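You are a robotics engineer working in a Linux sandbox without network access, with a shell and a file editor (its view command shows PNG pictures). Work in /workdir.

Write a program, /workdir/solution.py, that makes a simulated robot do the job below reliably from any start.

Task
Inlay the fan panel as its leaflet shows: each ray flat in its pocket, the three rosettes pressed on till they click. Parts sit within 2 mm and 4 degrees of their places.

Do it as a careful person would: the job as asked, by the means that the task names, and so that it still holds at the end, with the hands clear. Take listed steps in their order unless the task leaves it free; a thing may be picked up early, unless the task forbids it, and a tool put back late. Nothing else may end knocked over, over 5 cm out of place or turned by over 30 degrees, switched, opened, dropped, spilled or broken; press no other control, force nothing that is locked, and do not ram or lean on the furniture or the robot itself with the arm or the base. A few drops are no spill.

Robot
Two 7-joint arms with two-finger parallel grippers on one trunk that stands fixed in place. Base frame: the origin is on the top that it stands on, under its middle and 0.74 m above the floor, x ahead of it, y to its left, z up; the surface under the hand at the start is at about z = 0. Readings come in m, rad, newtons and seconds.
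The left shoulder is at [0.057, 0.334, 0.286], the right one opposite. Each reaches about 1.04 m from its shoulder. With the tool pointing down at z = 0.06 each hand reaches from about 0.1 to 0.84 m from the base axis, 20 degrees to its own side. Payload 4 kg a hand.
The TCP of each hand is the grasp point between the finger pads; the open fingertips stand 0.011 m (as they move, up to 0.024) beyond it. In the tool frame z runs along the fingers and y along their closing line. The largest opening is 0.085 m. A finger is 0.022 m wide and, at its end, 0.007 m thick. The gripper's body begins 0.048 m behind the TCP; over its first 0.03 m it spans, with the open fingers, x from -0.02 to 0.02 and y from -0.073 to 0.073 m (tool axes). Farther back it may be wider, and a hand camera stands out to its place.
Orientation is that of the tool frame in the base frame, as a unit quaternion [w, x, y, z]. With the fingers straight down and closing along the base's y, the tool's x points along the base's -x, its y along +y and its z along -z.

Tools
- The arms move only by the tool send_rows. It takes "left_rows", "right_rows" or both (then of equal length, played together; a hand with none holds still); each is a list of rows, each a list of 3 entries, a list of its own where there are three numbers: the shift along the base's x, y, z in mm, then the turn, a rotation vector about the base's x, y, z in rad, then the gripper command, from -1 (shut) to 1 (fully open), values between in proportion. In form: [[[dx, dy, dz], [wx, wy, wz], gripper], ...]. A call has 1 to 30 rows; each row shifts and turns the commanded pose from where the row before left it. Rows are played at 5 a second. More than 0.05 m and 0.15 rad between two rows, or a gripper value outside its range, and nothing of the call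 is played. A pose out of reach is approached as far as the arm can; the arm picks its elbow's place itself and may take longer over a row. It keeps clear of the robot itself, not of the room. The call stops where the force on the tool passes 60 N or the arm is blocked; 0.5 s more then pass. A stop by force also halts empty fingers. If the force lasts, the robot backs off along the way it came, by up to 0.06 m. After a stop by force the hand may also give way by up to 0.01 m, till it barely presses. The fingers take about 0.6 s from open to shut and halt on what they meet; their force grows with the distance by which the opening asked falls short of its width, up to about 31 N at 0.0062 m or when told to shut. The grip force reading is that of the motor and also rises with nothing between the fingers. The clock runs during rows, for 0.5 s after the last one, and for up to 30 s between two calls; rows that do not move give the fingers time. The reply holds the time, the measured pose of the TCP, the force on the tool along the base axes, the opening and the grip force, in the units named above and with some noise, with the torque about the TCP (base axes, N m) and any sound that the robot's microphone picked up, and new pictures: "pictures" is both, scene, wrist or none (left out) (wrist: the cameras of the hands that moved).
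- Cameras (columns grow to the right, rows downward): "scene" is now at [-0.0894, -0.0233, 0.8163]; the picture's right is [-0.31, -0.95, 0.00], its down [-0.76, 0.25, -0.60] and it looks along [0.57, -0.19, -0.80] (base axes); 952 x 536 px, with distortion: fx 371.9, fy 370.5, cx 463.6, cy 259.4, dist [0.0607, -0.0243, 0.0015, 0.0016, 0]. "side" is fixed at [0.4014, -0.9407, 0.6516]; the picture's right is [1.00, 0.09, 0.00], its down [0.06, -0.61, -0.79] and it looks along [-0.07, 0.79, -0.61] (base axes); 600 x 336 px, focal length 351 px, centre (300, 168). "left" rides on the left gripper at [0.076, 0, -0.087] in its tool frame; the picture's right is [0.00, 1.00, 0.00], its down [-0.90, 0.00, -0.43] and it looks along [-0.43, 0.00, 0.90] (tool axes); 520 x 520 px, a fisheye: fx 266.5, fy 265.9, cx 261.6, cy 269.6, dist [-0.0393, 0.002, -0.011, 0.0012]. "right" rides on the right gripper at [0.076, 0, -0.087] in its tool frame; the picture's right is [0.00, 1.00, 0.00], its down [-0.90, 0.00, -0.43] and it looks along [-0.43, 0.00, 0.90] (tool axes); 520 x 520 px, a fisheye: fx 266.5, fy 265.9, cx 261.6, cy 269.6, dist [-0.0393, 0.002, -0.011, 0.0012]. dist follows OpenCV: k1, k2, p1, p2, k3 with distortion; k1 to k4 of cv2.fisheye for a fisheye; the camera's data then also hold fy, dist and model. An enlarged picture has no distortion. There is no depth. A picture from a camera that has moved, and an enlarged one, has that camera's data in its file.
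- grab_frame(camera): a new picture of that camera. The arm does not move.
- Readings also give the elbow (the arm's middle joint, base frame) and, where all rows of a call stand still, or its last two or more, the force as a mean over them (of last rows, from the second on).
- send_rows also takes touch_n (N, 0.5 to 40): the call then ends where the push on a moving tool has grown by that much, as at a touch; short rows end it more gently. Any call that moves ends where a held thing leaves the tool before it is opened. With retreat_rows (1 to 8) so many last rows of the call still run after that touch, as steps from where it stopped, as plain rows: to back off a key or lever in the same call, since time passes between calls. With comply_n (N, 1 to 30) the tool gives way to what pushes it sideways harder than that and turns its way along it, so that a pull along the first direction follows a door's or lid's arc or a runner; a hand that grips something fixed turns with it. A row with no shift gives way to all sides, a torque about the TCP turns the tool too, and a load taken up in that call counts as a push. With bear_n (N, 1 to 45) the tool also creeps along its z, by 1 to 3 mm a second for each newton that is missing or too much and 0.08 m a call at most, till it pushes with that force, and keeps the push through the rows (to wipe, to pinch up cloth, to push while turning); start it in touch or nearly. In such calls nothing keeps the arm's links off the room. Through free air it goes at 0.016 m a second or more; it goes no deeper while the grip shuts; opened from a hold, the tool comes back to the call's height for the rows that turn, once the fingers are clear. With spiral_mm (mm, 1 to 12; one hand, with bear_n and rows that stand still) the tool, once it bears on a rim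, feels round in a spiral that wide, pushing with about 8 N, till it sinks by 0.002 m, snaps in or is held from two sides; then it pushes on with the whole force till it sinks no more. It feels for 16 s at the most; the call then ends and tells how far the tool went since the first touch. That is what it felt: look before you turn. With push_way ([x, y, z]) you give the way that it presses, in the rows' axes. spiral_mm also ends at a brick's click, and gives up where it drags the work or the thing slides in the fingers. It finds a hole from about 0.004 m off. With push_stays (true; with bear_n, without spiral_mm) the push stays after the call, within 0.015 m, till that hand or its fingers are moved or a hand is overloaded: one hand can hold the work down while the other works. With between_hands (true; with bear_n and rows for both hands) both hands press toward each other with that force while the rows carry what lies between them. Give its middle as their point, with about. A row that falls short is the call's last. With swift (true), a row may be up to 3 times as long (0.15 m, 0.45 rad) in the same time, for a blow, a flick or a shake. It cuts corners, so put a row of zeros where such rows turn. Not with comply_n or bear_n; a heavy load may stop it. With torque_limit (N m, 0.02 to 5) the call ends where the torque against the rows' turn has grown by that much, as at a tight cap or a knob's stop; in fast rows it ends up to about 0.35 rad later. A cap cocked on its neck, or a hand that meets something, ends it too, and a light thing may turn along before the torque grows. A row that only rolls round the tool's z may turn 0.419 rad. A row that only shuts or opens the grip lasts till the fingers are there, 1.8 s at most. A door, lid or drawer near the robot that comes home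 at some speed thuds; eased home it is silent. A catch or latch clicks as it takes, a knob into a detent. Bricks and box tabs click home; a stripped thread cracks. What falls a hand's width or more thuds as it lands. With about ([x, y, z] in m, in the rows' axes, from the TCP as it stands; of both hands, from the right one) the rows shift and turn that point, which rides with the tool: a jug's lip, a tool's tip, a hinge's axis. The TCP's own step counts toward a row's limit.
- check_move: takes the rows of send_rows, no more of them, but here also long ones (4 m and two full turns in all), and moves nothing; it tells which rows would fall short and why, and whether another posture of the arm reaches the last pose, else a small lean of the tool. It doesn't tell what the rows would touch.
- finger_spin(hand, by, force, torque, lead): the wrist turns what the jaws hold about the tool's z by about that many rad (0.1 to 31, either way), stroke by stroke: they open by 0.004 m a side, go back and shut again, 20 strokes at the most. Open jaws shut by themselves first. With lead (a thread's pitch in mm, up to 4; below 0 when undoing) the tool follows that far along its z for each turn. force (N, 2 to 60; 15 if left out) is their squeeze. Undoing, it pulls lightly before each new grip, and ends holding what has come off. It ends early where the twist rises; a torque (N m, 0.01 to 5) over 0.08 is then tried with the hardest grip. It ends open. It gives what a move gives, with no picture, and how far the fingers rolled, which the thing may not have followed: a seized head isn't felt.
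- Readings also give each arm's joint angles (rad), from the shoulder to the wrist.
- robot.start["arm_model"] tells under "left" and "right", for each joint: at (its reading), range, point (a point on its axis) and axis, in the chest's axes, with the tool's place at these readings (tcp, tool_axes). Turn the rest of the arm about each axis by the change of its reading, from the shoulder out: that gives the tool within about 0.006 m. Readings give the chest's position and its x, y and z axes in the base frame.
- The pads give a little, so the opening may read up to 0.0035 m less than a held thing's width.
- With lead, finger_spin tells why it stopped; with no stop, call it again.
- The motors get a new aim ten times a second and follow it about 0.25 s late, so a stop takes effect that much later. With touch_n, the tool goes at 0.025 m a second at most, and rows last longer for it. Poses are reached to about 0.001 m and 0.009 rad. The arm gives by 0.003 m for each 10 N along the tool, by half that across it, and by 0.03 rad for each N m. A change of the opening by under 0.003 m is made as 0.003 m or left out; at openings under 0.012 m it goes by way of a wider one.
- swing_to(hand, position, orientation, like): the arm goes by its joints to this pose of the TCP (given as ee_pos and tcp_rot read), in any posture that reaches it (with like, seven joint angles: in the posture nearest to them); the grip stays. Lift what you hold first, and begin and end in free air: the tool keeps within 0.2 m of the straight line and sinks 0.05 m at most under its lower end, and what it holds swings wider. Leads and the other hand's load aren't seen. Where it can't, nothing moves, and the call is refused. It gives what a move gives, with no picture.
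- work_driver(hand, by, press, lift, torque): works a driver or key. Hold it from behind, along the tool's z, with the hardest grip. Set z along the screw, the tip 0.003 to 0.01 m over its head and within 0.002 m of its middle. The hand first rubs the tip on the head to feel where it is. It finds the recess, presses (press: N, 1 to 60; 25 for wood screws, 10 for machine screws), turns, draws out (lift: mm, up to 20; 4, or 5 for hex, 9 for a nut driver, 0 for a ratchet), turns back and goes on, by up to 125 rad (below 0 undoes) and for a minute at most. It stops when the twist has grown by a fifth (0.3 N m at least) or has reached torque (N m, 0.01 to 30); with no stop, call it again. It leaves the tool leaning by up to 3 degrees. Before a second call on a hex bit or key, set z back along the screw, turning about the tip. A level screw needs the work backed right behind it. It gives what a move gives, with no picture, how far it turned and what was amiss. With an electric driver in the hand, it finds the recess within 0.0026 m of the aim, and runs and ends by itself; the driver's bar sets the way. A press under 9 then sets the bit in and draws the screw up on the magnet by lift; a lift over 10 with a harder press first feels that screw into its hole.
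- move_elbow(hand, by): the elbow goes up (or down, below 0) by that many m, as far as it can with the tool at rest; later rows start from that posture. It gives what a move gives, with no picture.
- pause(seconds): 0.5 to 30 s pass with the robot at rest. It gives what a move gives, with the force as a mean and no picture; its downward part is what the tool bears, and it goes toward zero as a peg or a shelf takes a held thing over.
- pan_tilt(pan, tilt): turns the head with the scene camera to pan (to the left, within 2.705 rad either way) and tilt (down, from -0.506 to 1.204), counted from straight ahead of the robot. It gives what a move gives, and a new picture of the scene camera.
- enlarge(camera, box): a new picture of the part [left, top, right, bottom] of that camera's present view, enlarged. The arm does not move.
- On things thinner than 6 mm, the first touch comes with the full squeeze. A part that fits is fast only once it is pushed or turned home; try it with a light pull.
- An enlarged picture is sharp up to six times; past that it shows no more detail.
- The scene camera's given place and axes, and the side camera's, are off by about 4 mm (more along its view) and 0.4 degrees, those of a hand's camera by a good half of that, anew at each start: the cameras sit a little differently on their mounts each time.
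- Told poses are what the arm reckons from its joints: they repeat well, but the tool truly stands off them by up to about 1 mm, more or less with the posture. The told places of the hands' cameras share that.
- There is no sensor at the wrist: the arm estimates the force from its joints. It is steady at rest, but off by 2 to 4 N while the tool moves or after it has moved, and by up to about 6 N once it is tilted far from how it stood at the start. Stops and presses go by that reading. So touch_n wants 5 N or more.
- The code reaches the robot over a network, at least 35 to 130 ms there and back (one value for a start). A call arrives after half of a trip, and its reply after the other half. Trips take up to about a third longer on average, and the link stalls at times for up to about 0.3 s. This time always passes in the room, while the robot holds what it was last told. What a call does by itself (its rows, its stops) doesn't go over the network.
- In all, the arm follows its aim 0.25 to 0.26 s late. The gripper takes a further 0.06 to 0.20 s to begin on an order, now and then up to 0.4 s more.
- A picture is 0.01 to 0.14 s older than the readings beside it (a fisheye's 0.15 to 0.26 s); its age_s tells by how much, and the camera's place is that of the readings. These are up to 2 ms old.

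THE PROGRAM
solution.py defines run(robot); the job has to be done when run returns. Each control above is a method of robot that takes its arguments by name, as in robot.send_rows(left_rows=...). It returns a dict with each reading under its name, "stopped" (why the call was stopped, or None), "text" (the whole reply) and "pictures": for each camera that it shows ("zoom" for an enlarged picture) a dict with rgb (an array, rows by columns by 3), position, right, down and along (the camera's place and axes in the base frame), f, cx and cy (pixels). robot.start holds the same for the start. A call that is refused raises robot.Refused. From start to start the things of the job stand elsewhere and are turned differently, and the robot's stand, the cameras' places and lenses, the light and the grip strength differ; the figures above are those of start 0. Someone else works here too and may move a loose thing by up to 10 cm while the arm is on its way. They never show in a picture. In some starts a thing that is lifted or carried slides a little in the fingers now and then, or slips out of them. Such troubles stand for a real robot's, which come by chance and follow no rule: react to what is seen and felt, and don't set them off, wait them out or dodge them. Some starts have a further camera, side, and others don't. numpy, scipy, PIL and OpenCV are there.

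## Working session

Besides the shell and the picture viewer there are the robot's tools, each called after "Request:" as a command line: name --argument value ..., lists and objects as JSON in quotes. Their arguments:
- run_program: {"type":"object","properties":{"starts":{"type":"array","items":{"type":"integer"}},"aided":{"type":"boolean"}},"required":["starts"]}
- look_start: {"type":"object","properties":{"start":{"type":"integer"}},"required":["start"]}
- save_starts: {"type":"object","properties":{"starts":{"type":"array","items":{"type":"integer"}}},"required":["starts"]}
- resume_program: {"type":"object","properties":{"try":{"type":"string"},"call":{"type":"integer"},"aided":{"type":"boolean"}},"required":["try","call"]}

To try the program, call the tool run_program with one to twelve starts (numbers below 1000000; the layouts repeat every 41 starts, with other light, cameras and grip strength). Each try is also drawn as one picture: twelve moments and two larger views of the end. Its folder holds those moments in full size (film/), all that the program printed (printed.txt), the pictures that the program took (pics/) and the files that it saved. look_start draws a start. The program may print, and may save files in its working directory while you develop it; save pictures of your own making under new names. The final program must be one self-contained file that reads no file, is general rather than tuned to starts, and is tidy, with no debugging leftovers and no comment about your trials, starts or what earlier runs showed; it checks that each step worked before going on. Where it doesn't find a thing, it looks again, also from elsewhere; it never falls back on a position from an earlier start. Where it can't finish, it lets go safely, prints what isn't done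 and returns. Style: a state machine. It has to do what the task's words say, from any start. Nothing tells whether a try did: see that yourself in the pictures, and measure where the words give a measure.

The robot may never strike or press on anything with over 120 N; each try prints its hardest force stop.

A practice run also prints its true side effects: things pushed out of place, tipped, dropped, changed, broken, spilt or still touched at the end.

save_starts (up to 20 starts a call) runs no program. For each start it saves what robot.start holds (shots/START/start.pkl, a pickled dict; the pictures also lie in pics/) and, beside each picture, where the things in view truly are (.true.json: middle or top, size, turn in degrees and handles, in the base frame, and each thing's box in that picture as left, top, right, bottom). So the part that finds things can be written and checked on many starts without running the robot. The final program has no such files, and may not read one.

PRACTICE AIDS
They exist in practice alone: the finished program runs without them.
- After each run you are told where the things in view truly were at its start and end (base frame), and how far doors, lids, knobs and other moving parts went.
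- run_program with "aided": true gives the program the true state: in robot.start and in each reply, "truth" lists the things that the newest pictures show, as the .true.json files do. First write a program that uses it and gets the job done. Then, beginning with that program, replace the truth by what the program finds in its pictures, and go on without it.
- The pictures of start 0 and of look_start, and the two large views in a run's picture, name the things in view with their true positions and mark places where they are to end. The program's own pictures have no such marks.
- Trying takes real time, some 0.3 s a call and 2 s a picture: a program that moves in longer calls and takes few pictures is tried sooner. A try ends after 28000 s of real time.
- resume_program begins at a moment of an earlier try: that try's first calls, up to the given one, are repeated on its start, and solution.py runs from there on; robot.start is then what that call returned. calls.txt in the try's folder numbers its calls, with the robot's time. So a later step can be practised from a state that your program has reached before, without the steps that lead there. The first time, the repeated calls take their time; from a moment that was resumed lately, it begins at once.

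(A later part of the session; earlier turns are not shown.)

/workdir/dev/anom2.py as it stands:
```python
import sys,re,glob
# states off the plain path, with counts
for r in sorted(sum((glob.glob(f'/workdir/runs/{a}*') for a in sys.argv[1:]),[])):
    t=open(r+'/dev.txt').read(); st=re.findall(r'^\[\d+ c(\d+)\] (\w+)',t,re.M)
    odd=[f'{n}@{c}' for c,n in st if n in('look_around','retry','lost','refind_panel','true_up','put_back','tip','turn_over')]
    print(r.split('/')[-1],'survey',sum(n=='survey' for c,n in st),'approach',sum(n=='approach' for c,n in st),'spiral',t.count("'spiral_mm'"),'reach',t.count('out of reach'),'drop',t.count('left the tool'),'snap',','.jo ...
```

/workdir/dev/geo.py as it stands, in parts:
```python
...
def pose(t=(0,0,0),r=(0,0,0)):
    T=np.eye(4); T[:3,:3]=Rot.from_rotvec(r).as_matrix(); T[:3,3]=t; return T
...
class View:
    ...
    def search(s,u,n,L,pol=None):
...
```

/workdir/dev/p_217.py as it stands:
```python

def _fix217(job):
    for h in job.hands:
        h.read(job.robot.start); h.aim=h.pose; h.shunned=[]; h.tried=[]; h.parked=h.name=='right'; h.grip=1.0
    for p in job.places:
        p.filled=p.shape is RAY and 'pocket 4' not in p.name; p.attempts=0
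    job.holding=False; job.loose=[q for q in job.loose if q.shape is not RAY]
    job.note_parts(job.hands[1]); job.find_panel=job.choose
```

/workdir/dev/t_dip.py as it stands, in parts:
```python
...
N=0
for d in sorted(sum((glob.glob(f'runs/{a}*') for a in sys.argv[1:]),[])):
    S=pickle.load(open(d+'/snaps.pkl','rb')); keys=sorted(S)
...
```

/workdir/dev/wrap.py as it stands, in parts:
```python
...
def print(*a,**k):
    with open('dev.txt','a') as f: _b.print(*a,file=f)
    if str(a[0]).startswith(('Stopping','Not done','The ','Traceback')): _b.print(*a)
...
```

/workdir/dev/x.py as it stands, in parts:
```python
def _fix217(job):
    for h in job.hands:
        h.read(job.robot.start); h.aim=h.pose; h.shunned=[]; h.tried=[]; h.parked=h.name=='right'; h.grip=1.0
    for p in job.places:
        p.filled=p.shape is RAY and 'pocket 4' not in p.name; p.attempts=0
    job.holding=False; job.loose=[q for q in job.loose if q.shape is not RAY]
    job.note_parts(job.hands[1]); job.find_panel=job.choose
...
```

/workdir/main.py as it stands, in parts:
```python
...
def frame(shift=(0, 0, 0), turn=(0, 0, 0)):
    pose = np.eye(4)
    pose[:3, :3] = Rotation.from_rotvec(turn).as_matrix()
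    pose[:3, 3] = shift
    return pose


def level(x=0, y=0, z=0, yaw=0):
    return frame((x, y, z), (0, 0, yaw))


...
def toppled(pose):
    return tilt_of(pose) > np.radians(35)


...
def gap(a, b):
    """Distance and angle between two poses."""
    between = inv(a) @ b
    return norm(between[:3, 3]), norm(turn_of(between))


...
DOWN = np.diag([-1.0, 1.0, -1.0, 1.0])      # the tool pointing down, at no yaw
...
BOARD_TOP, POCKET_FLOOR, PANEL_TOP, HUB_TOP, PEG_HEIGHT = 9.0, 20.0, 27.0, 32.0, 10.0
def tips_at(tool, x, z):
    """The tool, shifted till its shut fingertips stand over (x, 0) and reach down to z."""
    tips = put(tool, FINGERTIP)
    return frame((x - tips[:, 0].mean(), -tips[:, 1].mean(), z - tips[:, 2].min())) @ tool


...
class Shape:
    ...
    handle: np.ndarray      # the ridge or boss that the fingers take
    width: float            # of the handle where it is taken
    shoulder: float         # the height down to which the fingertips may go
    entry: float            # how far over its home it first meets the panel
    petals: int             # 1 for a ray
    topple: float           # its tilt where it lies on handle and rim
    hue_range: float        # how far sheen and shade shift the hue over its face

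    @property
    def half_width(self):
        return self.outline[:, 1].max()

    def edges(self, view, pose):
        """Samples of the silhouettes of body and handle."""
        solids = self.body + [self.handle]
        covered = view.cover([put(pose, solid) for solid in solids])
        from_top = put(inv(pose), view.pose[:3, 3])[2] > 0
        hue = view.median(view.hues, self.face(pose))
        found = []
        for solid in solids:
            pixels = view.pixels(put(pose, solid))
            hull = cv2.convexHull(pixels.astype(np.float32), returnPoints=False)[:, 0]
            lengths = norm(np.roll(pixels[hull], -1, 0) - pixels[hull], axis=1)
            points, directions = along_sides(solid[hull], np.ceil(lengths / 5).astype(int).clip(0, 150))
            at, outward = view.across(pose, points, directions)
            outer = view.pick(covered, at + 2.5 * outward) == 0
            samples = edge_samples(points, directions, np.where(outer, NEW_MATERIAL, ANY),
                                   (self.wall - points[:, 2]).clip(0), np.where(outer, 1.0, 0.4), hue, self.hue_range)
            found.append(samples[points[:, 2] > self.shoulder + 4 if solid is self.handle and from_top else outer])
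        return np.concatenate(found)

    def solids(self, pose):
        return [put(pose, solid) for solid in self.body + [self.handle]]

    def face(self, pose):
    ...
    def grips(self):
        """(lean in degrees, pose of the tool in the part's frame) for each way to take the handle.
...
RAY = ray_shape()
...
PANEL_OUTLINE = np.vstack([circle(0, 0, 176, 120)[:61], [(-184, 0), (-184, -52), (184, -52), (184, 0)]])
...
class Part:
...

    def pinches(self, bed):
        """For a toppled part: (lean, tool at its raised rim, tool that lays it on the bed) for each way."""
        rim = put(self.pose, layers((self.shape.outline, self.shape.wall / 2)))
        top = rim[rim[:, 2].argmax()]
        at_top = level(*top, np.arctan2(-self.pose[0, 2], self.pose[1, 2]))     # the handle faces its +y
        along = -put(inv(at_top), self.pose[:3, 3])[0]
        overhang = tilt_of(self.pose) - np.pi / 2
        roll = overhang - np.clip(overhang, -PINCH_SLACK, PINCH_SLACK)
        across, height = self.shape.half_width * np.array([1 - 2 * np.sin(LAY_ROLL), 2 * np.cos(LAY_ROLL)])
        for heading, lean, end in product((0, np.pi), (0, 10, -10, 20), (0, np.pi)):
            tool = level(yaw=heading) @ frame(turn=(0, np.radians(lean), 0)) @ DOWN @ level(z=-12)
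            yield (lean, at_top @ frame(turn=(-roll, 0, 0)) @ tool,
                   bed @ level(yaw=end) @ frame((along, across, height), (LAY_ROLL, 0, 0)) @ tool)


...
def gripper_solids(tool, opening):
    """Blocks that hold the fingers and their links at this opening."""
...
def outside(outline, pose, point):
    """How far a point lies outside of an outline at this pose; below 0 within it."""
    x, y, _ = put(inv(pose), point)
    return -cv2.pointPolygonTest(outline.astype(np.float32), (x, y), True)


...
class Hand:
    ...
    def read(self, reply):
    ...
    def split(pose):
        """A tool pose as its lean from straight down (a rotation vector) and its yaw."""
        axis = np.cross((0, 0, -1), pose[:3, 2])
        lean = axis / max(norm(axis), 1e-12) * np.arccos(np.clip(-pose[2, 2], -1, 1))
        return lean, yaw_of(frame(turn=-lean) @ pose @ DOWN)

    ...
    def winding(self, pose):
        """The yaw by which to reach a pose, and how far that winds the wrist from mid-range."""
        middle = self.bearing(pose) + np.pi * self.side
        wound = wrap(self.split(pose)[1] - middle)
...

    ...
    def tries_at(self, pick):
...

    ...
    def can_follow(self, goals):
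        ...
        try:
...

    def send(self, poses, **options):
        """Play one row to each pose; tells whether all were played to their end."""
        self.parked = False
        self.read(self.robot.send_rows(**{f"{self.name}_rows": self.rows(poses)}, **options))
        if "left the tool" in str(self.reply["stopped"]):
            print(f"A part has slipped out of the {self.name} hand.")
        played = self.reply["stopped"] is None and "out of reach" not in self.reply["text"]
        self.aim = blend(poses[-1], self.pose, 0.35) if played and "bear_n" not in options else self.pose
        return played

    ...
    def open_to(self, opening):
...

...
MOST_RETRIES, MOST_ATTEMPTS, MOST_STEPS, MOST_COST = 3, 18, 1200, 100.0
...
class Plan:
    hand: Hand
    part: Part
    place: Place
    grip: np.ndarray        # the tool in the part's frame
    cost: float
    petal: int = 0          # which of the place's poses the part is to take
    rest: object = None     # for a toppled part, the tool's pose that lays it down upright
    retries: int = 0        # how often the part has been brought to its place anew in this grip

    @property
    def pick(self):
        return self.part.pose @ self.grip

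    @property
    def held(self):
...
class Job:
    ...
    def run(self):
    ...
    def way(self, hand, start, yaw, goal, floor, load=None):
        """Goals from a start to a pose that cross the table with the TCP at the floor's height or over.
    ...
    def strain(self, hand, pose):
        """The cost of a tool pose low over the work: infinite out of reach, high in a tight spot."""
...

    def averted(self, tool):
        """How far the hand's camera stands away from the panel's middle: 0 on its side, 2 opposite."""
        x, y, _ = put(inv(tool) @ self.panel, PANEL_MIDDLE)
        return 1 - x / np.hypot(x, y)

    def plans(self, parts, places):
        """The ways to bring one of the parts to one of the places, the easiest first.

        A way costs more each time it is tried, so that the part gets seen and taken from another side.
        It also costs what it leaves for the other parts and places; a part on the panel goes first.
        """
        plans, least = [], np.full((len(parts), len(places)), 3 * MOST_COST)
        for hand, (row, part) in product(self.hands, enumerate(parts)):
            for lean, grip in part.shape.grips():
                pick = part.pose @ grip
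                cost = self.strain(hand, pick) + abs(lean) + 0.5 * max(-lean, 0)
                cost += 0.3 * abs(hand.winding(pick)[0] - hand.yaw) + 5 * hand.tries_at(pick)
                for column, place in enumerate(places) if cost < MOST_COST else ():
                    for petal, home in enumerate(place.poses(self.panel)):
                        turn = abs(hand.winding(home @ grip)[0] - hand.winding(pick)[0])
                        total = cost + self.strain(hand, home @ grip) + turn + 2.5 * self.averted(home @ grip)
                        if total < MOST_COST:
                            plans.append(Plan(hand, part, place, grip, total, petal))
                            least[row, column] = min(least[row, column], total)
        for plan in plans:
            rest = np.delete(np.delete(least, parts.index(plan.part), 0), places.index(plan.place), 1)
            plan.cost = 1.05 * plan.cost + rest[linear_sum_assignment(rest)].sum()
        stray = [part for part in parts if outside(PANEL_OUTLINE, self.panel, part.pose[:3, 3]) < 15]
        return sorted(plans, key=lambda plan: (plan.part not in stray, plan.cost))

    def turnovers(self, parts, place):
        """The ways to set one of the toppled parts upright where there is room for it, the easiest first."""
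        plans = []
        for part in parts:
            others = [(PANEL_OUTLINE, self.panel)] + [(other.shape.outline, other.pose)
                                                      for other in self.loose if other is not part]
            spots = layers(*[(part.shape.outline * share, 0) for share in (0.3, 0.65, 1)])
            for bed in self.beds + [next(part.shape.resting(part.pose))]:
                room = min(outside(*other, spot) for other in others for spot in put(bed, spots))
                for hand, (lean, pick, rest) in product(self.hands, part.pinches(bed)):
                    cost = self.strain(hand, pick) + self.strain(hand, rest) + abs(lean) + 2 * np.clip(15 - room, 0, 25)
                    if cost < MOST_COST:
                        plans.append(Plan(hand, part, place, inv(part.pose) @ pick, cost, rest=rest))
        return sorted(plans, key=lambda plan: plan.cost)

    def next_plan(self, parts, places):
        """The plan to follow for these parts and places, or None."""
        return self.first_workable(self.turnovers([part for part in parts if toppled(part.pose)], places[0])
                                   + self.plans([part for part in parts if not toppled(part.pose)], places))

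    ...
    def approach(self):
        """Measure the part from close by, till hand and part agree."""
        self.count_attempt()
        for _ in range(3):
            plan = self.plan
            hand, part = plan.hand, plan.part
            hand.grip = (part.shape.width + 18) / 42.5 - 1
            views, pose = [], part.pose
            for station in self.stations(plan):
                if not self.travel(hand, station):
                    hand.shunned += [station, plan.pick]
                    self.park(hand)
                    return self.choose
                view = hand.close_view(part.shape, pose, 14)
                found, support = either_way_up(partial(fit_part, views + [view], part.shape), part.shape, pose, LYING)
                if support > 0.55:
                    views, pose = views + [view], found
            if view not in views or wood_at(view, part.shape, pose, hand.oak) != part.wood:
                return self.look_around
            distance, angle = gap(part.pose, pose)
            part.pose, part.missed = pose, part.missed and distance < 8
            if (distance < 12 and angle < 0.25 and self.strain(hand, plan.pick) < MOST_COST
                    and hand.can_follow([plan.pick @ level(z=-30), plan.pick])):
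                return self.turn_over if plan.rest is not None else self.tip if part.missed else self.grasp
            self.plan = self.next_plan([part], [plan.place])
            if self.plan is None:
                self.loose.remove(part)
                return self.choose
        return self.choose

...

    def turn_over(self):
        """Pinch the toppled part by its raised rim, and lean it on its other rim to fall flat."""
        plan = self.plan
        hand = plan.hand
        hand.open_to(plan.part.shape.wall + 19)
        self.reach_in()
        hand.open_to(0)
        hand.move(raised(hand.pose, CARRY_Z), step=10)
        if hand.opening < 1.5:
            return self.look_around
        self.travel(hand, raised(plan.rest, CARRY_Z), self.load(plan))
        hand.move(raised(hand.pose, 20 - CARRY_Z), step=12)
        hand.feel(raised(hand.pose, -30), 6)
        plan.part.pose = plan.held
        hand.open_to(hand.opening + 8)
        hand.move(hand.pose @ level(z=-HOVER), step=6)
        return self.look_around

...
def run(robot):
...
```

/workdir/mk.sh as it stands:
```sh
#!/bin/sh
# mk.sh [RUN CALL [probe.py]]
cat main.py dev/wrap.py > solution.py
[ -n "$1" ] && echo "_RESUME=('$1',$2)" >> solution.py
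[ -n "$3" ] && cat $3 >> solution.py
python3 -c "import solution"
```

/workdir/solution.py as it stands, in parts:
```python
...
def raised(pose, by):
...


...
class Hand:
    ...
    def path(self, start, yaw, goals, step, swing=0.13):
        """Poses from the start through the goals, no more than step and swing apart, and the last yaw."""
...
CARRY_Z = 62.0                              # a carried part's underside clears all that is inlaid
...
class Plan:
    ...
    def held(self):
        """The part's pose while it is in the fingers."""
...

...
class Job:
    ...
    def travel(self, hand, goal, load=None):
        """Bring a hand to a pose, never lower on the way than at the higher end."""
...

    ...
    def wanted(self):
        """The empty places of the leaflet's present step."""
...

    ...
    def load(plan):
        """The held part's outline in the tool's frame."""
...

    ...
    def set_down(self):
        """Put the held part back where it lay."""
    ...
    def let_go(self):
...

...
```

```bash
cd /workdir; grep -v "#\|truth-est" runs/056_start217/dev.txt | cut -c1-260
```

```text
[398 c276] choose 
[406 c279] approach right lime ray in pocket 4 cost 6 from [ 285. -240.    4.] lean 0
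      tone lime [ 0.21 -0.13 -0.25]
over [([0.285, -0.239, 0.017], 27.0, 5)] [ 303.1 -229.5   62.7] 0.4
    send r {'touch_n': 6} -> stopped in row 6 (right hand): the force on the tool changed by as much as was asked; the commanded pose now l [ 303.5 -229.9   50.5] F [-0.1  0.   2.2] {}
      move False [ 0.5 -0.6  4.6] [ 0.1  0.1 -0. ] ('to', array([ 303., -229.,   46.]), [0.051, 0.543, -0.506, 2.351, 0.665, 0.475, -0.649])
touch [([0.285, -0.239, 0.017], 27.0, 5)] [ 303.5 -229.9   50.5] 2.2
    send r {'bear_n': 6, 'push_way': [0, 0, -1]} -> None [ 308.5 -249.7   48.5] F [0.1 0.3 0.4] {}
dragged [([0.284, -0.239, 0.016], 25.0, 5)] [ 308.5 -249.7   48.5] 0.4
up [([0.284, -0.239, 0.016], 25.0, 5)] [ 308.3 -249.2   92.8] 0.3
[422 c292] look_around 
[424 c294] choose 
[428 c297] approach left lime ray in pocket 4 cost 8 from [ 284. -238.    7.] lean 0
      tone lime [ 0.35 -0.13 -0.25]
[438 c302] grasp 
    send l {'touch_n': 8} -> stopped in row 4 (left hand): the force on the tool changed by as much as was asked; the commanded pose now li [ 303.9 -229.1   51.7] F [-1.2 -0.3  1.4] {}
      move False [ 0.8  0.5 11.3] [ 0.3 -0.2 -0.1] ('to', array([ 303., -230.,   40.]), [0.829, 1.04, -0.649, 1.206, 0.574, 1.04, 1.213])
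    send l {'touch_n': 8} -> stopped in row 3 (left hand): the force on the tool changed by as much as was asked; the commanded pose now li [ 303.8 -229.2   51.8] F [-0.7  0.4  1.6] {}
      move False [ 0.7  0.4 11.4] [ 0.1  0.  -0.1] ('to', array([ 303., -230.,   40.]), [0.826, 1.038, -0.651, 1.21, 0.572, 1.035, 1.215])
[450 c307] approach left lime ray in pocket 4 cost 8 from [ 285. -239.    5.] lean 4
      tone lime [ 0.32 -0.13 -0.23]
[455 c312] tip 
    send l {'touch_n': 10} -> stopped in row 5 (left hand): the force on the tool changed by as much as was asked; the commanded pose now li [ 296.4 -220.7   50.8] F [ 1.4 -1.7  0.4] {}
      move False [  7.5 -21.1  22.6] [-1.4 -0.6  0.5] ('to', array([ 289., -200.,   28.]), [0.817, 1.004, -0.637, 1.297, 0.574, 0.96, 1.18])
[465 c315] look_around 
[467 c317] choose 
[475 c320] approach right lime ray in pocket 4 cost 11 from [ 285. -239.    4.] lean 0
      tone lime [ 0.17 -0.12 -0.25]
[481 c325] grasp 
    send r {'touch_n': 8} -> stopped in row 3 (right hand): the force on the tool changed by as much as was asked; the commanded pose now l [ 303.9 -229.    51.5] F [-0.1 -0.8  0.8] {}
      move False [ 1.4  1.1 12.3] [-0.1  0.2 -0.2] ('to', array([ 302., -230.,   39.]), [0.168, 0.513, -0.344, 2.34, 0.471, 0.449, -0.494])
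    send r {'touch_n': 8} -> stopped in row 3 (right hand): the force on the tool changed by as much as was asked; the commanded pose now l [ 303.8 -228.5   51.4] F [-0.4 -0.2  1.3] {}
      move False [ 1.3  1.6 12.2] [ 0.2 -0.  -0.1] ('to', array([ 302., -230.,   39.]), [0.164, 0.511, -0.344, 2.346, 0.473, 0.438, -0.492])
[493 c330] approach right lime ray in pocket 4 cost 11 from [ 284. -240.    4.] lean 5
      tone lime [ 0.26 -0.13 -0.26]
[498 c335] tip 
    send r {'touch_n': 10} -> stopped in row 3 (right hand): the force on the tool changed by as much as was asked; the commanded pose now l [ 305.6 -238.    50.4] F [ 1.1 -0.5  3.3] {}
      move False [-10.5  21.7  21.2] [0.  0.1 0.1] ('to', array([ 316., -260.,   29.]), [0.15, 0.511, -0.326, 2.349, 0.473, 0.435, -0.457])
[507 c338] look_around 
[509 c340] choose 
[514 c343] approach left lime ray in pocket 4 cost 13 from [ 284. -237.    6.] lean 0
      tone lime [ 0.16 -0.13 -0.23]
[525 c348] grasp 
    send l {'touch_n': 8} -> stopped in row 4 (left hand): the force on the tool changed by as much as was asked; the commanded pose now li [ 303.8 -228.    52.1] F [1.2 0.4 2. ] {}
      move False [ 1.2  0.8 12.1] [ 0.1 -0.  -0.1] ('to', array([ 303., -229.,   40.]), [1.154, 0.925, 0.079, 1.248, -0.182, 0.935, -1.44])
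    send l {'touch_n': 8} -> stopped in row 4 (left hand): the force on the tool changed by as much as was asked; the commanded pose now li [ 303.9 -228.2   52.1] F [1.3 0.7 1.6] {}
      move False [ 1.3  0.6 12.1] [-0.  -0.  -0.1] ('to', array([ 303., -229.,   40.]), [1.154, 0.925, 0.079, 1.248, -0.183, 0.935, -1.44])
[539 c353] approach left lime ray in pocket 4 cost 13 from [ 284. -239.    5.] lean 5
      tone lime [ 0.34 -0.13 -0.25]
[546 c358] tip 
    send l {'touch_n': 10} -> stopped in row 6 (left hand): the force on the tool changed by as much as was asked; the commanded pose now li [ 311.5 -247.7   42.2] F [1.3 0.2 0.5] {}
      move False [-5.  10.7 11.5] [ 0.1 -0.  -0.1] ('to', array([ 316., -258.,   31.]), [1.162, 0.983, 0.089, 1.155, -0.182, 0.969, -1.452])
[558 c361] look_around 
[560 c363] choose 
[560 c364] approach left lime ray in pocket 4 cost 19 from [ 286. -237.    3.] lean 0
      tone lime [ 0.32 -0.14 -0.24]
[570 c370] grasp 
    send l {'touch_n': 8} -> stopped in row 5 (left hand): the force on the tool changed by as much as was asked; the commanded pose now li [ 302.8 -232.4   44.3] F [ 0.  -0.8  2. ] {}
      move False [-0.1 -0.6  7. ] [ 0.2  0.2 -0.1] ('to', array([ 303., -232.,   37.]), [0.916, 1.049, -0.552, 1.148, 0.536, 1.086, 1.328])
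    send l {'touch_n': 8} -> stopped in row 3 (left hand): the force on the tool changed by as much as was asked; the commanded pose now li [ 302.9 -232.7   44.3] F [ 0.5 -1.5  1.5] {}
      move False [-0.  -0.9  7. ] [ 0.2  0.2 -0.1] ('to', array([ 303., -232.,   37.]), [0.916, 1.049, -0.552, 1.147, 0.536, 1.084, 1.328])
[578 c375] approach left lime ray in pocket 4 cost 19 from [ 286. -238.    1.] lean 0
      tone lime [ 0.37 -0.14 -0.25]
[582 c380] tip 
    send l {'touch_n': 10} -> stopped in row 5 (left hand): the force on the tool changed by as much as was asked; the commanded pose now li [ 299.2 -222.    47.3] F [0.2 0.6 0.8] {}
      move False [  7.4 -21.   21.9] [-0.9 -0.4  0.2] ('to', array([ 292., -201.,   25.]), [0.906, 1.007, -0.543, 1.232, 0.543, 1.025, 1.297])
[588 c383] look_around 
[589 c385] choose 
[598 c388] approach right lime ray in pocket 4 cost 22 from [ 284. -235.    2.] lean 0
      tone lime [ 0.18 -0.13 -0.25]
[602 c393] grasp 
    send r {'touch_n': 8} -> stopped in row 2 (right hand): the force on the tool changed by as much as was asked; the commanded pose now l [ 300.4 -228.8   49.7] F [-0.8 -0.4  1.9] {}
      move False [ 0.6  0.5 13.9] [0.1 0.1 0.1] ('to', array([ 300., -229.,   36.]), [0.166, 0.478, -0.291, 2.433, 0.489, 0.281, -0.569])
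[609 c397] approach right lime ray in pocket 4 cost 22 from [ 283. -235.   -1.] lean 0
      tone lime [ 0.23 -0.13 -0.26]
[612 c402] tip 
    send r {'touch_n': 10} -> stopped in row 3 (right hand): the force on the tool changed by as much as was asked; the commanded pose now l [ 301.4 -235.5   46.9] F [-0.8 -1.3  5.8] {}
      move False [-9.  25.1 22.3] [-0.1 -0.1  0. ] ('to', array([ 310., -261.,   25.]), [0.168, 0.483, -0.264, 2.44, 0.49, 0.264, -0.55])
[617 c405] look_around 
[619 c407] choose 
[619 c408] approach right lime ray in pocket 4 cost 22 from [ 283. -234.    1.] lean 0
      tone lime [ 0.13 -0.13 -0.25]
[628 c413] grasp 
    send r {'touch_n': 8} -> stopped in row 3 (right hand): the force on the tool changed by as much as was asked; the commanded pose now l [ 300.3 -227.8   49.8] F [ 0.1 -0.1  2. ] {}
      move False [ 0.1  0.6 13.4] [ 0.  -0.1 -0.1] ('to', array([ 300., -228.,   36.]), [-0.024, 0.529, -0.557, 2.429, 0.845, 0.367, 2.19])
[635 c417] approach right lime ray in pocket 4 cost 22 from [ 283. -234.   -0.] lean 0
      tone lime [ 0.22 -0.13 -0.25]
[638 c422] tip 
    send r {'touch_n': 10} -> stopped in row 3 (right hand): the force on the tool changed by as much as was asked; the commanded pose now l [ 296.5 -222.7   46.9] F [-1.  -1.4  6. ] {}
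      move False [  8.  -25.4  21.5] [-0.1  0.1  0. ] ('to', array([ 289., -197.,   25.]), [0.005, 0.539, -0.555, 2.433, 0.881, 0.363, 2.129])
[650 c425] look_around 
[652 c427] choose 
[657 c430] approach left lime ray in pocket 4 cost 22 from [ 281. -233.    1.] lean 15
      tone lime [ 0.37 -0.13 -0.25]
[664 c435] grasp 
    send l {'touch_n': 8} -> stopped in row 3 (left hand): the force on the tool changed by as much as was asked; the commanded pose now li [ 309.6 -225.4   52.2] F [ 0.3 -0.7 -0.2] {}
      move False [ 3.8  0.6 14.2] [-0.1  0.1  0. ] ('to', array([ 306., -226.,   38.]), [0.735, 1.108, -0.686, 1.098, 0.384, 1.124, 1.553])
[671 c439] approach left lime ray in pocket 4 cost 22 from [ 283. -233.   -1.] lean 15
      tone lime [ 0.39 -0.13 -0.24]
[674 c444] tip 
    send l {'touch_n': 10} -> stopped in row 4 (left hand): the force on the tool changed by as much as was asked; the commanded pose now li [ 304.  -218.8   49.4] F [0.3 0.3 1.1] {}
      move False [  8.1 -24.1  22.8] [-1.1 -0.8  0. ] ('to', array([ 296., -195.,   27.]), [0.721, 1.082, -0.682, 1.176, 0.391, 1.056, 1.539])
[680 c447] look_around 
[682 c449] choose 
[682 c450] approach left lime ray in pocket 4 cost 23 from [ 282. -234.    2.] lean 0
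      tone lime [ 0.2  -0.13 -0.24]
[693 c455] grasp 
    send l {'touch_n': 8} -> stopped in row 3 (left hand): the force on the tool changed by as much as was asked; the commanded pose now li [ 299.7 -229.2   50.4] F [0.2 0.2 1.5] {}
      move False [ 0.2 -0.3 13.9] [0.1 0.3 0.2] ('to', array([ 300., -229.,   37.]), [1.213, 0.953, 0.106, 1.187, -0.108, 1.007, -1.403])
[705 c459] approach left lime ray in pocket 4 cost 23 from [ 282. -234.    0.] lean 0
      tone lime [ 0.27 -0.13 -0.24]
[712 c464] tip 
    send l {'touch_n': 10} -> stopped in row 4 (left hand): the force on the tool changed by as much as was asked; the commanded pose now li [ 303.7 -242.1   47.4] F [ 0.5 -0.8  1.1] {}
      move False [-5.6 17.9 21. ] [ 0.1  0.2 -0.4] ('to', array([ 309., -260.,   26.]), [1.216, 0.981, 0.108, 1.134, -0.105, 1.023, -1.403])
[724 c467] look_around 
[726 c469] choose 
[726 c470] approach left lime ray in pocket 4 cost 29 from [ 286. -239.    2.] lean 0
      tone lime [ 0.29 -0.14 -0.26]
[735 c475] grasp 
    send l {'touch_n': 8} -> None [ 303.3 -236.6   38.4] F [ 0.9 -3.5  2.9] {}
[740 c479] carry 
[743 c481] align 
[745 c485] lay_in 
      move True [ 0.1 -0.4 -0.3] [-0.2  0.2 -0. ] 
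    send l {'touch_n': 10} -> None [365.2 -77.5  56.1] F [-0.7 -1.   1.6] {}
      move True [ 0.  -0.5  0.2] [ 0.3  0.1 -0.1] 
      move True [-0.1 -0.5  0.1] [ 0. -0. -0.] 
[751 c489] press_flat 
      move True [-0.1  0.1 -0.3] [-0.2  0.1  0.1] 
    send l {'touch_n': 6} -> stopped in row 6 (left hand): the force on the tool changed by as much as was asked; the commanded pose now li [347.9 -70.6  67.3] F [ 0.4 -0.2  2. ] {}
      move False [-0.3  0.3  5.1] [-0.2  0.2  0.1] ('to', array([348., -71.,  62.]), [0.511, 0.853, -0.733, 1.649, 0.693, 0.911, 2.0])
      move True [-0.   0.5  0.9] [ 0.1 -0.2 -0. ] 
[754 c492] tick_off 
[754 c492] inspect 
      fan [255.5, -34.9, -0.1, 0.1, -0.1, -91.3] [0.96, 0.61, 0.6]
      amiss False walnut ray in pocket 1 -7.6
      amiss False lime ray in pocket 2 -13.8
      amiss False cherry ray in pocket 3 -16.5
      amiss False lime ray in pocket 4 -13.1
      amiss False walnut ray in pocket 5 -8.9
      amiss False lime ray in pocket 6 -13.5
      amiss False cherry ray in pocket 7 -14.3
      amiss False lime ray in pocket 8 -14.3
      amiss False walnut ray in pocket 9 -6.0
[756 c494] choose 
The fan panel is inlaid.
PANEL [255.5, -34.9, -0.1, 0.1, -0.1, -91.3]
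```

```bash
cd /workdir; cat > dev/drops.py <<'E'
import re,glob,sys,numpy as np
exec(open('main.py').read())
for r in sorted(sum((glob.glob(f'runs/{a}*') for a in sys.argv[1:]),[])):
    try: L=open(r+'/dev.txt').read().split('\n')
    except: continue
    m=[l for l in L if l.startswith('PANEL')]
    if not m: continue
    p=eval(m[-1][6:]); panel=level(p[0],p[1],0,np.radians(p[5]))
    for i,l in enumerate(L):
        if 'left the tool' in l and 'send' in l:
            at=re.search(r'\[\s*(-?[\d.]+)\s+(-?[\d.]+)\s+(-?[\d.]+)\s*\] F',l)
            rest=L[i:]; j=next((k for k,x in enumerate(rest) if re.search(r'\] (grasp|turn_over|tip)',x)),None)
            if j is None: print(r[5:],'none'); continue
            fits=[re.search(r'#\d+ (\w+).* sup ([\d.]+).* at \[\s*(-?[\d.]+)\s+(-?[\d.]+)\s+(-?[\d.]+)\s*\] yaw (\S+) tilt (\S+)',x) for x in rest[:j]]
            tr=[x for x in rest[:j] if 'truth-est' in x]
            fits=[f for f in fits if f]
            if not fits: continue
            f=fits[-1]; xyz=[float(f[k]) for k in (3,4,5)]
            print(r[5:],f[1],'hand',at and [round(float(at[k])) for k in (1,2,3)],'lands',np.round(xyz),'outside %.0f'%outside(PANEL_OUTLINE,panel,xyz),tr[-1][tr[-1].index('yaw'):] if tr else '',rest[j].split()[2])
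E
python3 dev/drops.py 03 04 05
```

```text
039_start10 ray hand [310, 159, 97] lands [338. 192.   9.] outside 73 yaw -99.0 tilt 0 grasp
041_start25 ray hand [324, -307, 98] lands [ 317. -340.    9.] outside 121 yaw -89.0 tilt 0 grasp
041_start25 small hand [255, 139, 95] lands [297. 186.   9.] outside 55 yaw -38.0 tilt 0 grasp
042_start35 ray hand [322, -320, 99] lands [ 314. -345.    9.] outside 120 yaw -93.0 tilt 0 grasp
042_start39 ray hand [312, 116, 98] lands [320. 138.  28.] outside -34 yaw 58.0 tilt 0 grasp
045_start106 ray hand [395, 188, 99] lands [412. 198.  10.] outside 138 yaw 94.0 tilt 0 grasp
045_start108 ray hand [268, 202, 99] lands [238. 264.   8.] outside 157 yaw -83.0 tilt 0 grasp
045_start110 ray hand [370, -286, 98] lands [ 373. -296.    9.] outside 100 yaw 121.0 tilt 0 grasp
045_start110 ray hand [320, 150, 101] lands [299. 182.  31.] outside 53 yaw 58.0 tilt 10 grasp
047_start112 small hand [156, -3, 95] lands [194.  36.   4.] outside 42 yaw 117.0 tilt 0 grasp
047_start113 ray hand [265, -321, 101] lands [ 242. -374.    7.] outside 105 yaw 95.0 tilt 0 grasp
047_start116 ray hand [355, 200, 100] lands [363. 253.  10.] outside 157 yaw 91.0 tilt 0 grasp
048_start113 ray hand [343, 86, 99] lands [350. 152.  31.] outside 73 yaw -92.0 tilt 0 grasp
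048_start113 ray hand [316, 26, 72] lands [310.  12.  38.] outside -68 yaw 76.0 tilt 3 grasp
048_start113 ray hand [316, 26, 86] lands [310.  12.  38.] outside -68 yaw 76.0 tilt 3 grasp
048_start113 ray hand [386, -352, 99] lands [ 370. -366.   20.] outside 113 yaw 88.0 tilt 0 grasp
048_start126 ray hand [267, -269, 98] lands [ 266. -289.    8.] outside 125 yaw -90.0 tilt 0 grasp
048_start132 ray hand [298, -280, 99] lands [ 315. -340.    9.] outside 125 yaw -68.0 tilt 0 grasp
048_start133 ray hand [404, 219, 100] lands [464. 281.  25.] outside 199 yaw 134.0 tilt 18 grasp
051_start136 ray hand [358, 142, 98] lands [ 420. -362.    8.] outside 126 yaw 144.0 tilt 0 grasp
051_start136 ray hand [255, -346, 99] lands [ 238. -379.    8.] outside 87 yaw 96.0 tilt 0 grasp
051_start141 large hand [307, -438, 97] lands [ 252. -432.   10.] outside 247 yaw 159.0 tilt 0 grasp
052_start148 ray hand [357, 212, 100] lands [354. 232.   8.] outside 113 yaw -90.0 tilt 0 grasp
052_start149 ray hand [412, 279, 100] lands [409. 303.   8.] outside 139 yaw 94.0 tilt 0 grasp
052_start149 ray hand [314, 193, 98] lands [325. 231.   8.] outside 96 yaw 58.0 tilt 0 grasp
052_start151 ray hand [494, -343, 98] lands [ 549. -399.   -2.] outside 285 yaw -60.0 tilt 0 grasp
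052_start153 ray hand [248, 142, 98] lands [235. 190.   7.] outside 196 yaw -89.0 tilt 0 grasp
052_start154 small hand [323, 155, 94] lands [356. 204.   9.] outside 123 yaw -14.0 tilt 0 grasp
054_start217 ray hand [377, -304, 100] lands [354. 242.  20.] outside 118 yaw -90.0 tilt 0 grasp
054_start217 ray hand [338, -165, 98] lands [ 332. -232.   32.] outside 34 yaw -57.0 tilt 11 grasp
054_start217 ray hand [407, -241, 98] lands [ 460. -290.    8.] outside 150 yaw -15.0 tilt 0 grasp
```

```bash
cd /workdir; python3 - <<'E'
s=open('main.py').read()
def rep(a,b):
    global s
    assert s.count(a)==1,(s.count(a),a)
    s=s.replace(a,b)
rep('''    def pinches(self, bed):
        """For a toppled part: (lean, tool at its raised rim, tool that lays it on the bed) for each way."""
''','''    @property
    def pinch_opening(self):
        return self.shape.wall + 19 if toppled(self.pose) else 85

    def pinches(self, bed):
        """(lean, tool at the part, tool that lays it upright on the bed) for each way to move an awkward part."""
        return self.rim_pinches(bed) if toppled(self.pose) else self.end_pinches(bed)

    def end_pinches(self, bed):
        """A ray is taken by the two ends of its ridge, where the fingers need no room beside it."""
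        middle = (self.shape.handle[:, 0].min() + self.shape.handle[:, 0].max()) / 2
        for heading, lean, aside, end in product((-np.pi / 2, np.pi / 2), (0, 10, -10, 20), (0, 5, -5), (0, np.pi)):
            tool = level(yaw=heading) @ frame(turn=(0, np.radians(lean), 0)) @ DOWN
            tool = level(y=aside) @ tips_at(tool, middle, self.shape.shoulder) @ level(z=10)    # wide fingers are short
            yield lean, self.pose @ tool, bed @ level(yaw=end) @ tool

    def rim_pinches(self, bed):
        """A toppled part is taken by its raised rim, and leant on its other rim to fall flat."""
''')
rep('''    @property
    def half_width(self):
        return self.outline[:, 1].max()
''','''    @property
    def half_width(self):
        return self.outline[:, 1].max()

    @property
    def opening(self):
        """Of the fingers as they come down over the handle."""
        return self.width + 18
''')
rep("hand.grip = (part.shape.width + 18) / 42.5 - 1","hand.grip = part.shape.opening / 42.5 - 1")
rep('''    def averted(self, tool):''','''    def cramped(self, tool, opening):
        """By how much a finger at this opening would come down on the panel's edge, up to 10 mm."""
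        corners = np.vstack(gripper_solids(tool, opening))
        rooms = [outside(PANEL_OUTLINE, self.panel, corner) for corner in corners[corners[:, 2] < PANEL_TOP]]
        return np.clip(-min(rooms, default=0), 0, 10)

    def awkward(self, part):
        """Whether a part has to be laid down anew before it can be taken by its handle."""
        _, grip = next(part.shape.grips())
        return toppled(part.pose) or (part.shape is RAY and self.cramped(part.pose @ grip, RAY.opening) > 0)

    def averted(self, tool):''')
rep('''                cost += 0.3 * abs(hand.winding(pick)[0] - hand.yaw) + 5 * hand.tries_at(pick)
''','''                cost += 0.3 * abs(hand.winding(pick)[0] - hand.yaw) + 5 * hand.tries_at(pick)
                cost += 4 * self.cramped(pick, part.shape.opening)
''')
rep('''    def turnovers(self, parts, place):
        """The ways to set one of the toppled parts upright where there is room for it, the easiest first."""''',
'''    def rescues(self, parts, place):
        """The ways to set one of the awkward parts upright where there is room for it, the easiest first."""''')
rep('''2 * np.clip(15 - room, 0, 25)
''','''2 * np.clip(15 - room, 0, 25)
                    cost += 4 * self.cramped(pick, part.pinch_opening) + 5 * hand.tries_at(pick)
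''')
rep('''self.turnovers([part for part in parts if toppled(part.pose)], places[0])''','''self.rescues([part for part in parts if self.awkward(part)], places[0])''')
rep('''    rest: object = None     # for a toppled part, the tool's pose that lays it down upright''','''    rest: object = None     # for an awkward part, the tool's pose that lays it down upright and free''')
rep('''            distance, angle = gap(part.pose, pose)
            part.pose, part.missed = pose, part.missed and distance < 8
            if (distance < 12 and angle < 0.25 and self.strain(hand, plan.pick) < MOST_COST
                    and hand.can_follow([plan.pick @ level(z=-30), plan.pick])):
                return self.turn_over if plan.rest is not None else self.tip if part.missed else self.grasp
''','''            (distance, angle), awkward = gap(part.pose, pose), self.awkward(part)
            part.pose, part.missed = pose, part.missed and distance < 8
            if (distance < 12 and angle < 0.25 and self.awkward(part) == awkward
                    and self.strain(hand, plan.pick) < MOST_COST
                    and hand.can_follow([plan.pick @ level(z=-30), plan.pick])):
                return self.rescue if plan.rest is not None else self.tip if part.missed else self.grasp
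''')
rep('''    def turn_over(self):
        """Pinch the toppled part by its raised rim, and lean it on its other rim to fall flat."""''','''    def rescue(self):
        """Pinch a part that is toppled or lies hard by the panel, and lay it down where there is room."""''')
rep("hand.open_to(plan.part.shape.wall + 19)","hand.open_to(plan.part.pinch_opening)")
open('main.py','w').write(s)
E
awk 'length>120' main.py
sed -i "s/'tip','turn_over'/'tip','turn_over','rescue'/" dev/anom2.py
cat dev/p_217.py > dev/x.py; cat >> dev/x.py <<'E'
def _probe(job):
    _fix217(job); job.places=job.places[:9]
    job.run()
E
./mk.sh 054_start217 275 dev/x.py
```

```text
(no output)
```

Request:
resume_program --try "053_start217" --call 258 --aided true

```text
start 217: the program ran to its end; ended at 488 s after 50 calls; force stops 0; side effects: none; picture: runs/057_start217/film.png
truly, at the start (base frame, m): fan panel middle [0.316, -0.037, 0.021], turned -91.0 degrees; walnut ray middle [0.355, 0.24, 0.021], turned -90.0 degrees; lime ray middle [0.245, -0.333, 0.021], turned 90.0 degrees; cherry ray middle [0.227, 0.245, 0.021], turned 80.0 degrees; lime ray middle [0.415, 0.24, 0.021], turned 90.0 degrees; walnut ray middle [0.385, -0.333, 0.021], turned 90.0 degrees; lime ray middle [0.496, -0.354, 0.021], turned -2.0 degrees; cherry ray middle [0.315, -0.333, 0.021], turned -90.0 degrees; lime ray middle [0.295, 0.24, 0.021], turned 90.0 degrees; walnut ray middle [0.475, 0.24, 0.021], turned -90.0 degrees; large rosette middle [0.335, -0.462, 0.02], turned -3.0 degrees; small rosette middle [0.237, 0.358, 0.02], turned 52.0 degrees; small rosette middle [0.355, 0.348, 0.02], turned -59.0 degrees; fan panel leaflet middle [0.62, -0.05, 0.133], turned -90.0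 degrees; ray board middle [0.355, 0.285, 0.005], turned -90.0 degrees; duster middle [0.557, 0.492, 0.018], its own corners [[0.616, 0.549, 0.003], [0.659, 0.472, 0.007], [0.42, 0.44, 0.001], [0.588, 0.565, 0.009]], 31% lying open
truly, at the end (base frame, m): fan panel middle [0.316, -0.037, 0.021], turned -91.0 degrees; walnut ray middle [0.354, -0.038, 0.032], turned -1.0 degrees; lime ray middle [0.348, -0.072, 0.032], turned -21.0 degrees; cherry ray middle [0.332, 0.027, 0.032], turned 39.0 degrees; lime ray middle [0.307, 0.05, 0.032], turned 59.0 degrees; walnut ray middle [0.269, -0.134, 0.032], turned -81.0 degrees; lime ray middle [0.302, -0.123, 0.032], turned -61.0 degrees; cherry ray middle [0.33, -0.101, 0.032], turned -41.0 degrees; lime ray middle [0.349, -0.004, 0.032], turned 19.0 degrees; walnut ray middle [0.274, 0.062, 0.032], turned 79.0 degrees; large rosette middle [0.335, -0.462, 0.02], turned -3.0 degrees; small rosette middle [0.237, 0.358, 0.02], turned 52.0 degrees; small rosette middle [0.355, 0.348, 0.02], turned -59.0 degrees; orange t-shirt middle [0.291, 0.527, 0.043], its own corners (two of the hem, then the upper outer ends) [[0.3, 0.433, 0.004], [0.274, 0.537, 0.002], [0.419, 0.447, 0.011], [0.225, 0.462, 0.001]], the middle of its top edge [0.324, 0.637, 0.004], 12% lying open; duster middle [0.557, 0.492, 0.018], its own corners [[0.616, 0.549, 0.003], [0.659, 0.472, 0.007], [0.42, 0.44, 0.001], [0.588, 0.565, 0.009]], 31% lying open; rosette board middle [0.355, -0.385, 0.005], turned -90.0 degrees
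The fan panel is inlaid.
```

```bash
cd /workdir; cat runs/057_start217/dev.txt | cut -c1-220 | head -70
```

```text
    #0 parts [('lr', 285, -240, 0.87), ('cl', 339, -465, 0.99)]
[398 c276] choose 
[408 c279] approach right lime ray in pocket 4 cost 0 from [ 285. -240.    4.] lean 0
        truth-est [-0.3 -1.6 -3.6] yaw 27.0 tilt 5
    #1 ray sup 0.52 moved [0.9, 1.9, 5.3, 0.0, 0.2, 2.4] at [ 285.3 -237.4    9.1] yaw 29.5 tilt 0.2 w 38.1
        truth-est [-1.4 -0.4  0.4] yaw 27.0 tilt 5
    #2 ray sup 0.77 moved [0.3, -0.6, 1.3, -4.6, 5.1, 0.1] at [ 285.9 -239.9    5.2] yaw 27.0 tilt 6.9 w 38.1
        truth-est [-2.8  2.9  9.8] yaw 27.0 tilt 5
    #3 ray sup 0.65 moved [2.1, -6.6, 8.5, 4.2, -5.5, -4.6] at [ 285.4 -234.9   16. ] yaw 26.9 tilt 139.7 w 38.1
        truth-est [ 1.6 -2.1  3.7] yaw 27.0 tilt 5
    #4 ray sup 0.44 moved [-1.3, 0.0, 4.6, -16.0, 3.0, -3.6] at [ 285.2 -242.    23.4] yaw 28.3 tilt 151.8 w 38.1
        truth-est [0.8 1.3 0.4] yaw 27.0 tilt 5
    #5 ray sup 0.63 moved [-2.3, -0.3, 6.0, -0.1, 0.1, 2.1] at [ 284.2 -240.3    5.1] yaw 29.1 tilt 0.1 w 38.1
        truth-est [-1.5 -0.2  1.1] yaw 27.0 tilt 5
    #6 ray sup 0.81 moved [0.0, -0.1, -0.7, 0.6, 0.2, -0.1] at [ 285.9 -240.     4.5] yaw 26.8 tilt 6.7 w 38.1
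        truth-est [-2.6  3.2 10.4] yaw 27.0 tilt 5
    #7 ray sup 0.59 moved [1.0, -3.4, 5.7, 5.0, -5.8, -4.8] at [ 285.4 -235.2   15.5] yaw 26.7 tilt 140.4 w 38.1
        truth-est [ 1.2 -1.4  5.5] yaw 27.0 tilt 5
    #8 ray sup 0.55 moved [-2.1, -1.4, 1.8, -16.0, 2.6, -3.7] at [ 285.7 -242.7   21.6] yaw 28.5 tilt 151.7 w 38.1
      tone lime [ 0.11 -0.1  -0.24]
[420 c285] rescue 
    send r {'touch_n': 8} -> None [ 296.9 -232.1   30.3] F [ 0.2 -0.9  0.8] {}
    send r {'touch_n': 6} -> stopped in row 8 (right hand): the force on the tool changed by as much as was asked; the commanded pose now l [ 386.3 -342.2   35.6] F [ 1.2 -0.8  1.3] {}
      move False [ 0.7  0.1 10.2] [ 0.1  0.  -0. ] ('to', array([ 386., -342.,   25.]), [-0.253, 0.585, -0.276, 2.239, 0.419, 0.367, -0.367])
    send r {'touch_n': 6} -> stopped in row 2 (right hand): the force on the tool changed by as much as was asked; the commanded pose now l [ 386.2 -342.3   35.6] F [ 0.9 -0.9  1.5] {}
      move False [ 0.6  0.  10.2] [ 0.1  0.  -0. ] ('to', array([ 386., -342.,   25.]), [-0.253, 0.585, -0.276, 2.239, 0.417, 0.367, -0.365])
[450 c296] look_around 
    #9 parts [('lr', 386, -332, 0.97)]
[452 c298] choose 
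[452 c299] approach right lime ray in pocket 4 cost 2 from [ 386. -332.    5.] lean 0
        truth-est [-1.6  0.7  0. ] yaw -89.0 tilt 0
    #10 ray sup 1.00 moved [-0.2, 1.7, 4.3, 0.0, 0.0, -0.2] at [ 387.6 -331.7    9.5] yaw -89.5 tilt 0.0 w 38.3
        truth-est [-1.6  0.5  0.2] yaw -89.0 tilt 0
    #11 ray sup 1.00 moved [-0.2, -0.0, -0.1, -0.0, -0.1, 0.0] at [ 387.5 -331.5    9.3] yaw -89.4 tilt 0.1 w 38.3
      tone lime [ 0.28 -0.12 -0.23]
[459 c304] grasp 
    send r {'touch_n': 8} -> None [ 387.7 -349.6   46. ] F [0.9 0.  0.6] {}
        truth-est [-1.5  0.2  0.9] yaw -88.0 tilt 0
    #12 ray sup 0.99 moved [-0.5, 1.0, -0.8, 0.0, 0.1, 1.0] at [ 388.5 -331.3    8.6] yaw -88.3 tilt 0.2 w 19.7
[464 c308] carry 
        truth-est [-1.  -0.2 -0.2] yaw -22.0 tilt 1
    #13 ray sup 0.96 moved [4.4, 0.1, 0.2, 0.0, 0.1, -1.0] at [352.  -71.9  61.7] yaw -22.1 tilt 0.2 w 18.9
[467 c310] align 
    #14 panel sup 0.95 [255.8, -35.9, 0.1, 0.0, -0.1, -91.2]
        truth-est [-1.3 -0.6  0.3] yaw -21.0 tilt 0
    #15 ray sup 0.96 moved [-0.1, 0.0, 0.2, 0.0, 0.0, 0.1] at [349.3 -71.4  31.2] yaw -21.3 tilt 0.3 w 18.9
    #16 panel sup 0.88 [255.7, -35.4, 0.1, 0.0, -0.1, -91.2]
[469 c314] lay_in 
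      move True [ 0.7  0.4 -0. ] [-0.1 -0.1 -0.3] 
    send r {'touch_n': 10} -> None [361.5 -77.6  56.7] F [ 1.5 -0.5  2.5] {}
      move True [ 0.2  0.5 -0.1] [-0.2 -0.1 -0.3] 
      move True [-0.4 -0.2  0.3] [-0.  0. -0.] 
[475 c318] press_flat 
      move True [-0.4  0.2  0.3] [-0.2  0.1  0.2] 
    send r {'touch_n': 6} -> stopped in row 6 (right hand): the force on the tool changed by as much as was asked; the commanded pose now l [348.9 -72.4  66.8] F [ 1.2 -0.9  2.3] {}
      move False [ 0.3 -0.6  4.6] [-0.2  0.1  0.2] ('to', array([349., -72.,  62.]), [0.14, 0.761, -0.883, 2.007, 0.848, 0.796, 1.241])
      move True [-0.1 -0.1  0.4] [-0.1 -0.   0.2] 
[478 c321] tick_off 
[478 c321] inspect 
      fan [255.4, -35.5, -0.2, -0.2, -0.1, -91.2] [0.98, 0.62, 0.62]
    #17 find panel [255.4, -35.5, -0.2, -0.2, -0.1, -91.2]
      amiss False walnut ray in pocket 1 -9.8
      amiss False lime ray in pocket 2 -11.8
      amiss False cherry ray in pocket 3 -19.2
      amiss False lime ray in pocket 4 -11.4
      amiss False walnut ray in pocket 5 -8.8
      amiss False lime ray in pocket 6 -11.8
      amiss False cherry ray in pocket 7 -14.8
      amiss False lime ray in pocket 8 -12.2
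      amiss False walnut ray in pocket 9 -7.9
```

```bash
cd /workdir; cat > dev/p_edge.py <<'E'

def _probe(job):
    global MOST_ATTEMPTS
    MOST_ATTEMPTS=12
    rng=np.random.default_rng(int(abs(job.hands[0].pose[0,3])*10))
    carry=job.carry; done=set()
    def dropping():
        plan=job.plan; hand=plan.hand
        if plan.place.name in done: return carry()
        done.add(plan.place.name)
        home=plan.home(job.panel); goal=raised(home,CARRY_Z-home[2,3])@plan.grip
        goals=job.way(hand,hand.pose,hand.yaw,goal,min(max(hand.pose[2,3],goal[2,3]),130),job.load(plan))
        poses=hand.path(hand.aim,hand.yaw,goals,4,0.03)[0]
        want=rng.uniform(-12,32)
        k=next((k for k,p in enumerate(poses) if outside(PANEL_OUTLINE,job.panel,(p@inv(plan.grip))[:3,3])<want),len(poses)-1)
        job.travel(hand,poses[k],job.load(plan))
        hand.open_to(45); hand.open_to(0)
        r=job.robot.grab_frame(camera=hand.name)
        tr=sorted(((norm(1000*np.array(t['centre'][:2])-plan.held[:2,3]),t) for t in r['truth'] if plan.place.shape.name in t['name'] and (plan.place.shape is not RAY or plan.place.wood in t['name'])),key=lambda x:x[0])
        t=tr[0][1] if tr else None
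        print('DROP',plan.place.name,'at %.0f'%want,t and ('lands %.0f'%outside(PANEL_OUTLINE,job.panel,1000*np.array(t['centre'])),t['centre'],t['yaw'],t['tilt']))
        return job.lost
    job.carry=dropping
    state=job.find_panel
    for _ in range(3000):
        try: state=state()
        except Stuck as e:
            print('Stopping (skipped):',e)
            if job.holding: job.set_down()
            place=job.plan.place if 'go home' in str(e) else job.wanted()[0]
            if job.plan.part in job.loose and 'go home' in str(e): job.loose.remove(job.plan.part)
            job.places.remove(place); job.searches=0; state=job.choose
        if state is None: break
    job.let_go()
E
cat > dev/edge.py <<'E'
import re,glob,sys
for r in sorted(sum((glob.glob(f'runs/{a}*') for a in sys.argv[1:]),[])):
    print(r)
    t=open(r+'/dev.txt').read()
    for seg in t.split('DROP ')[1:]:
        head=seg.split('\n')[0]; st=re.findall(r'^\[\d+ c(\d+)\] (\w+)|^(Stopping.*|Traceback)',seg,re.M)
        names=[]
        for c,n,x in st:
            if x: names.append('!!'+x); break
            if n=='tick_off': break
            if n not in('lost','choose','align','lay_in','press_flat','press_on','check','carry','approach'): names.append(n[:6])
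        print('  ',re.sub(r"[(),']|in pocket ","",head),'c'+st[0][0] if st else '','|',' '.join(names[1:]))
E
./mk.sh "" "" dev/p_edge.py; tail -5 solution.py
```

```text
            place=job.plan.place if 'go home' in str(e) else job.wanted()[0]
            if job.plan.part in job.loose and 'go home' in str(e): job.loose.remove(job.plan.part)
            job.places.remove(place); job.searches=0; state=job.choose
        if state is None: break
    job.let_go()
```

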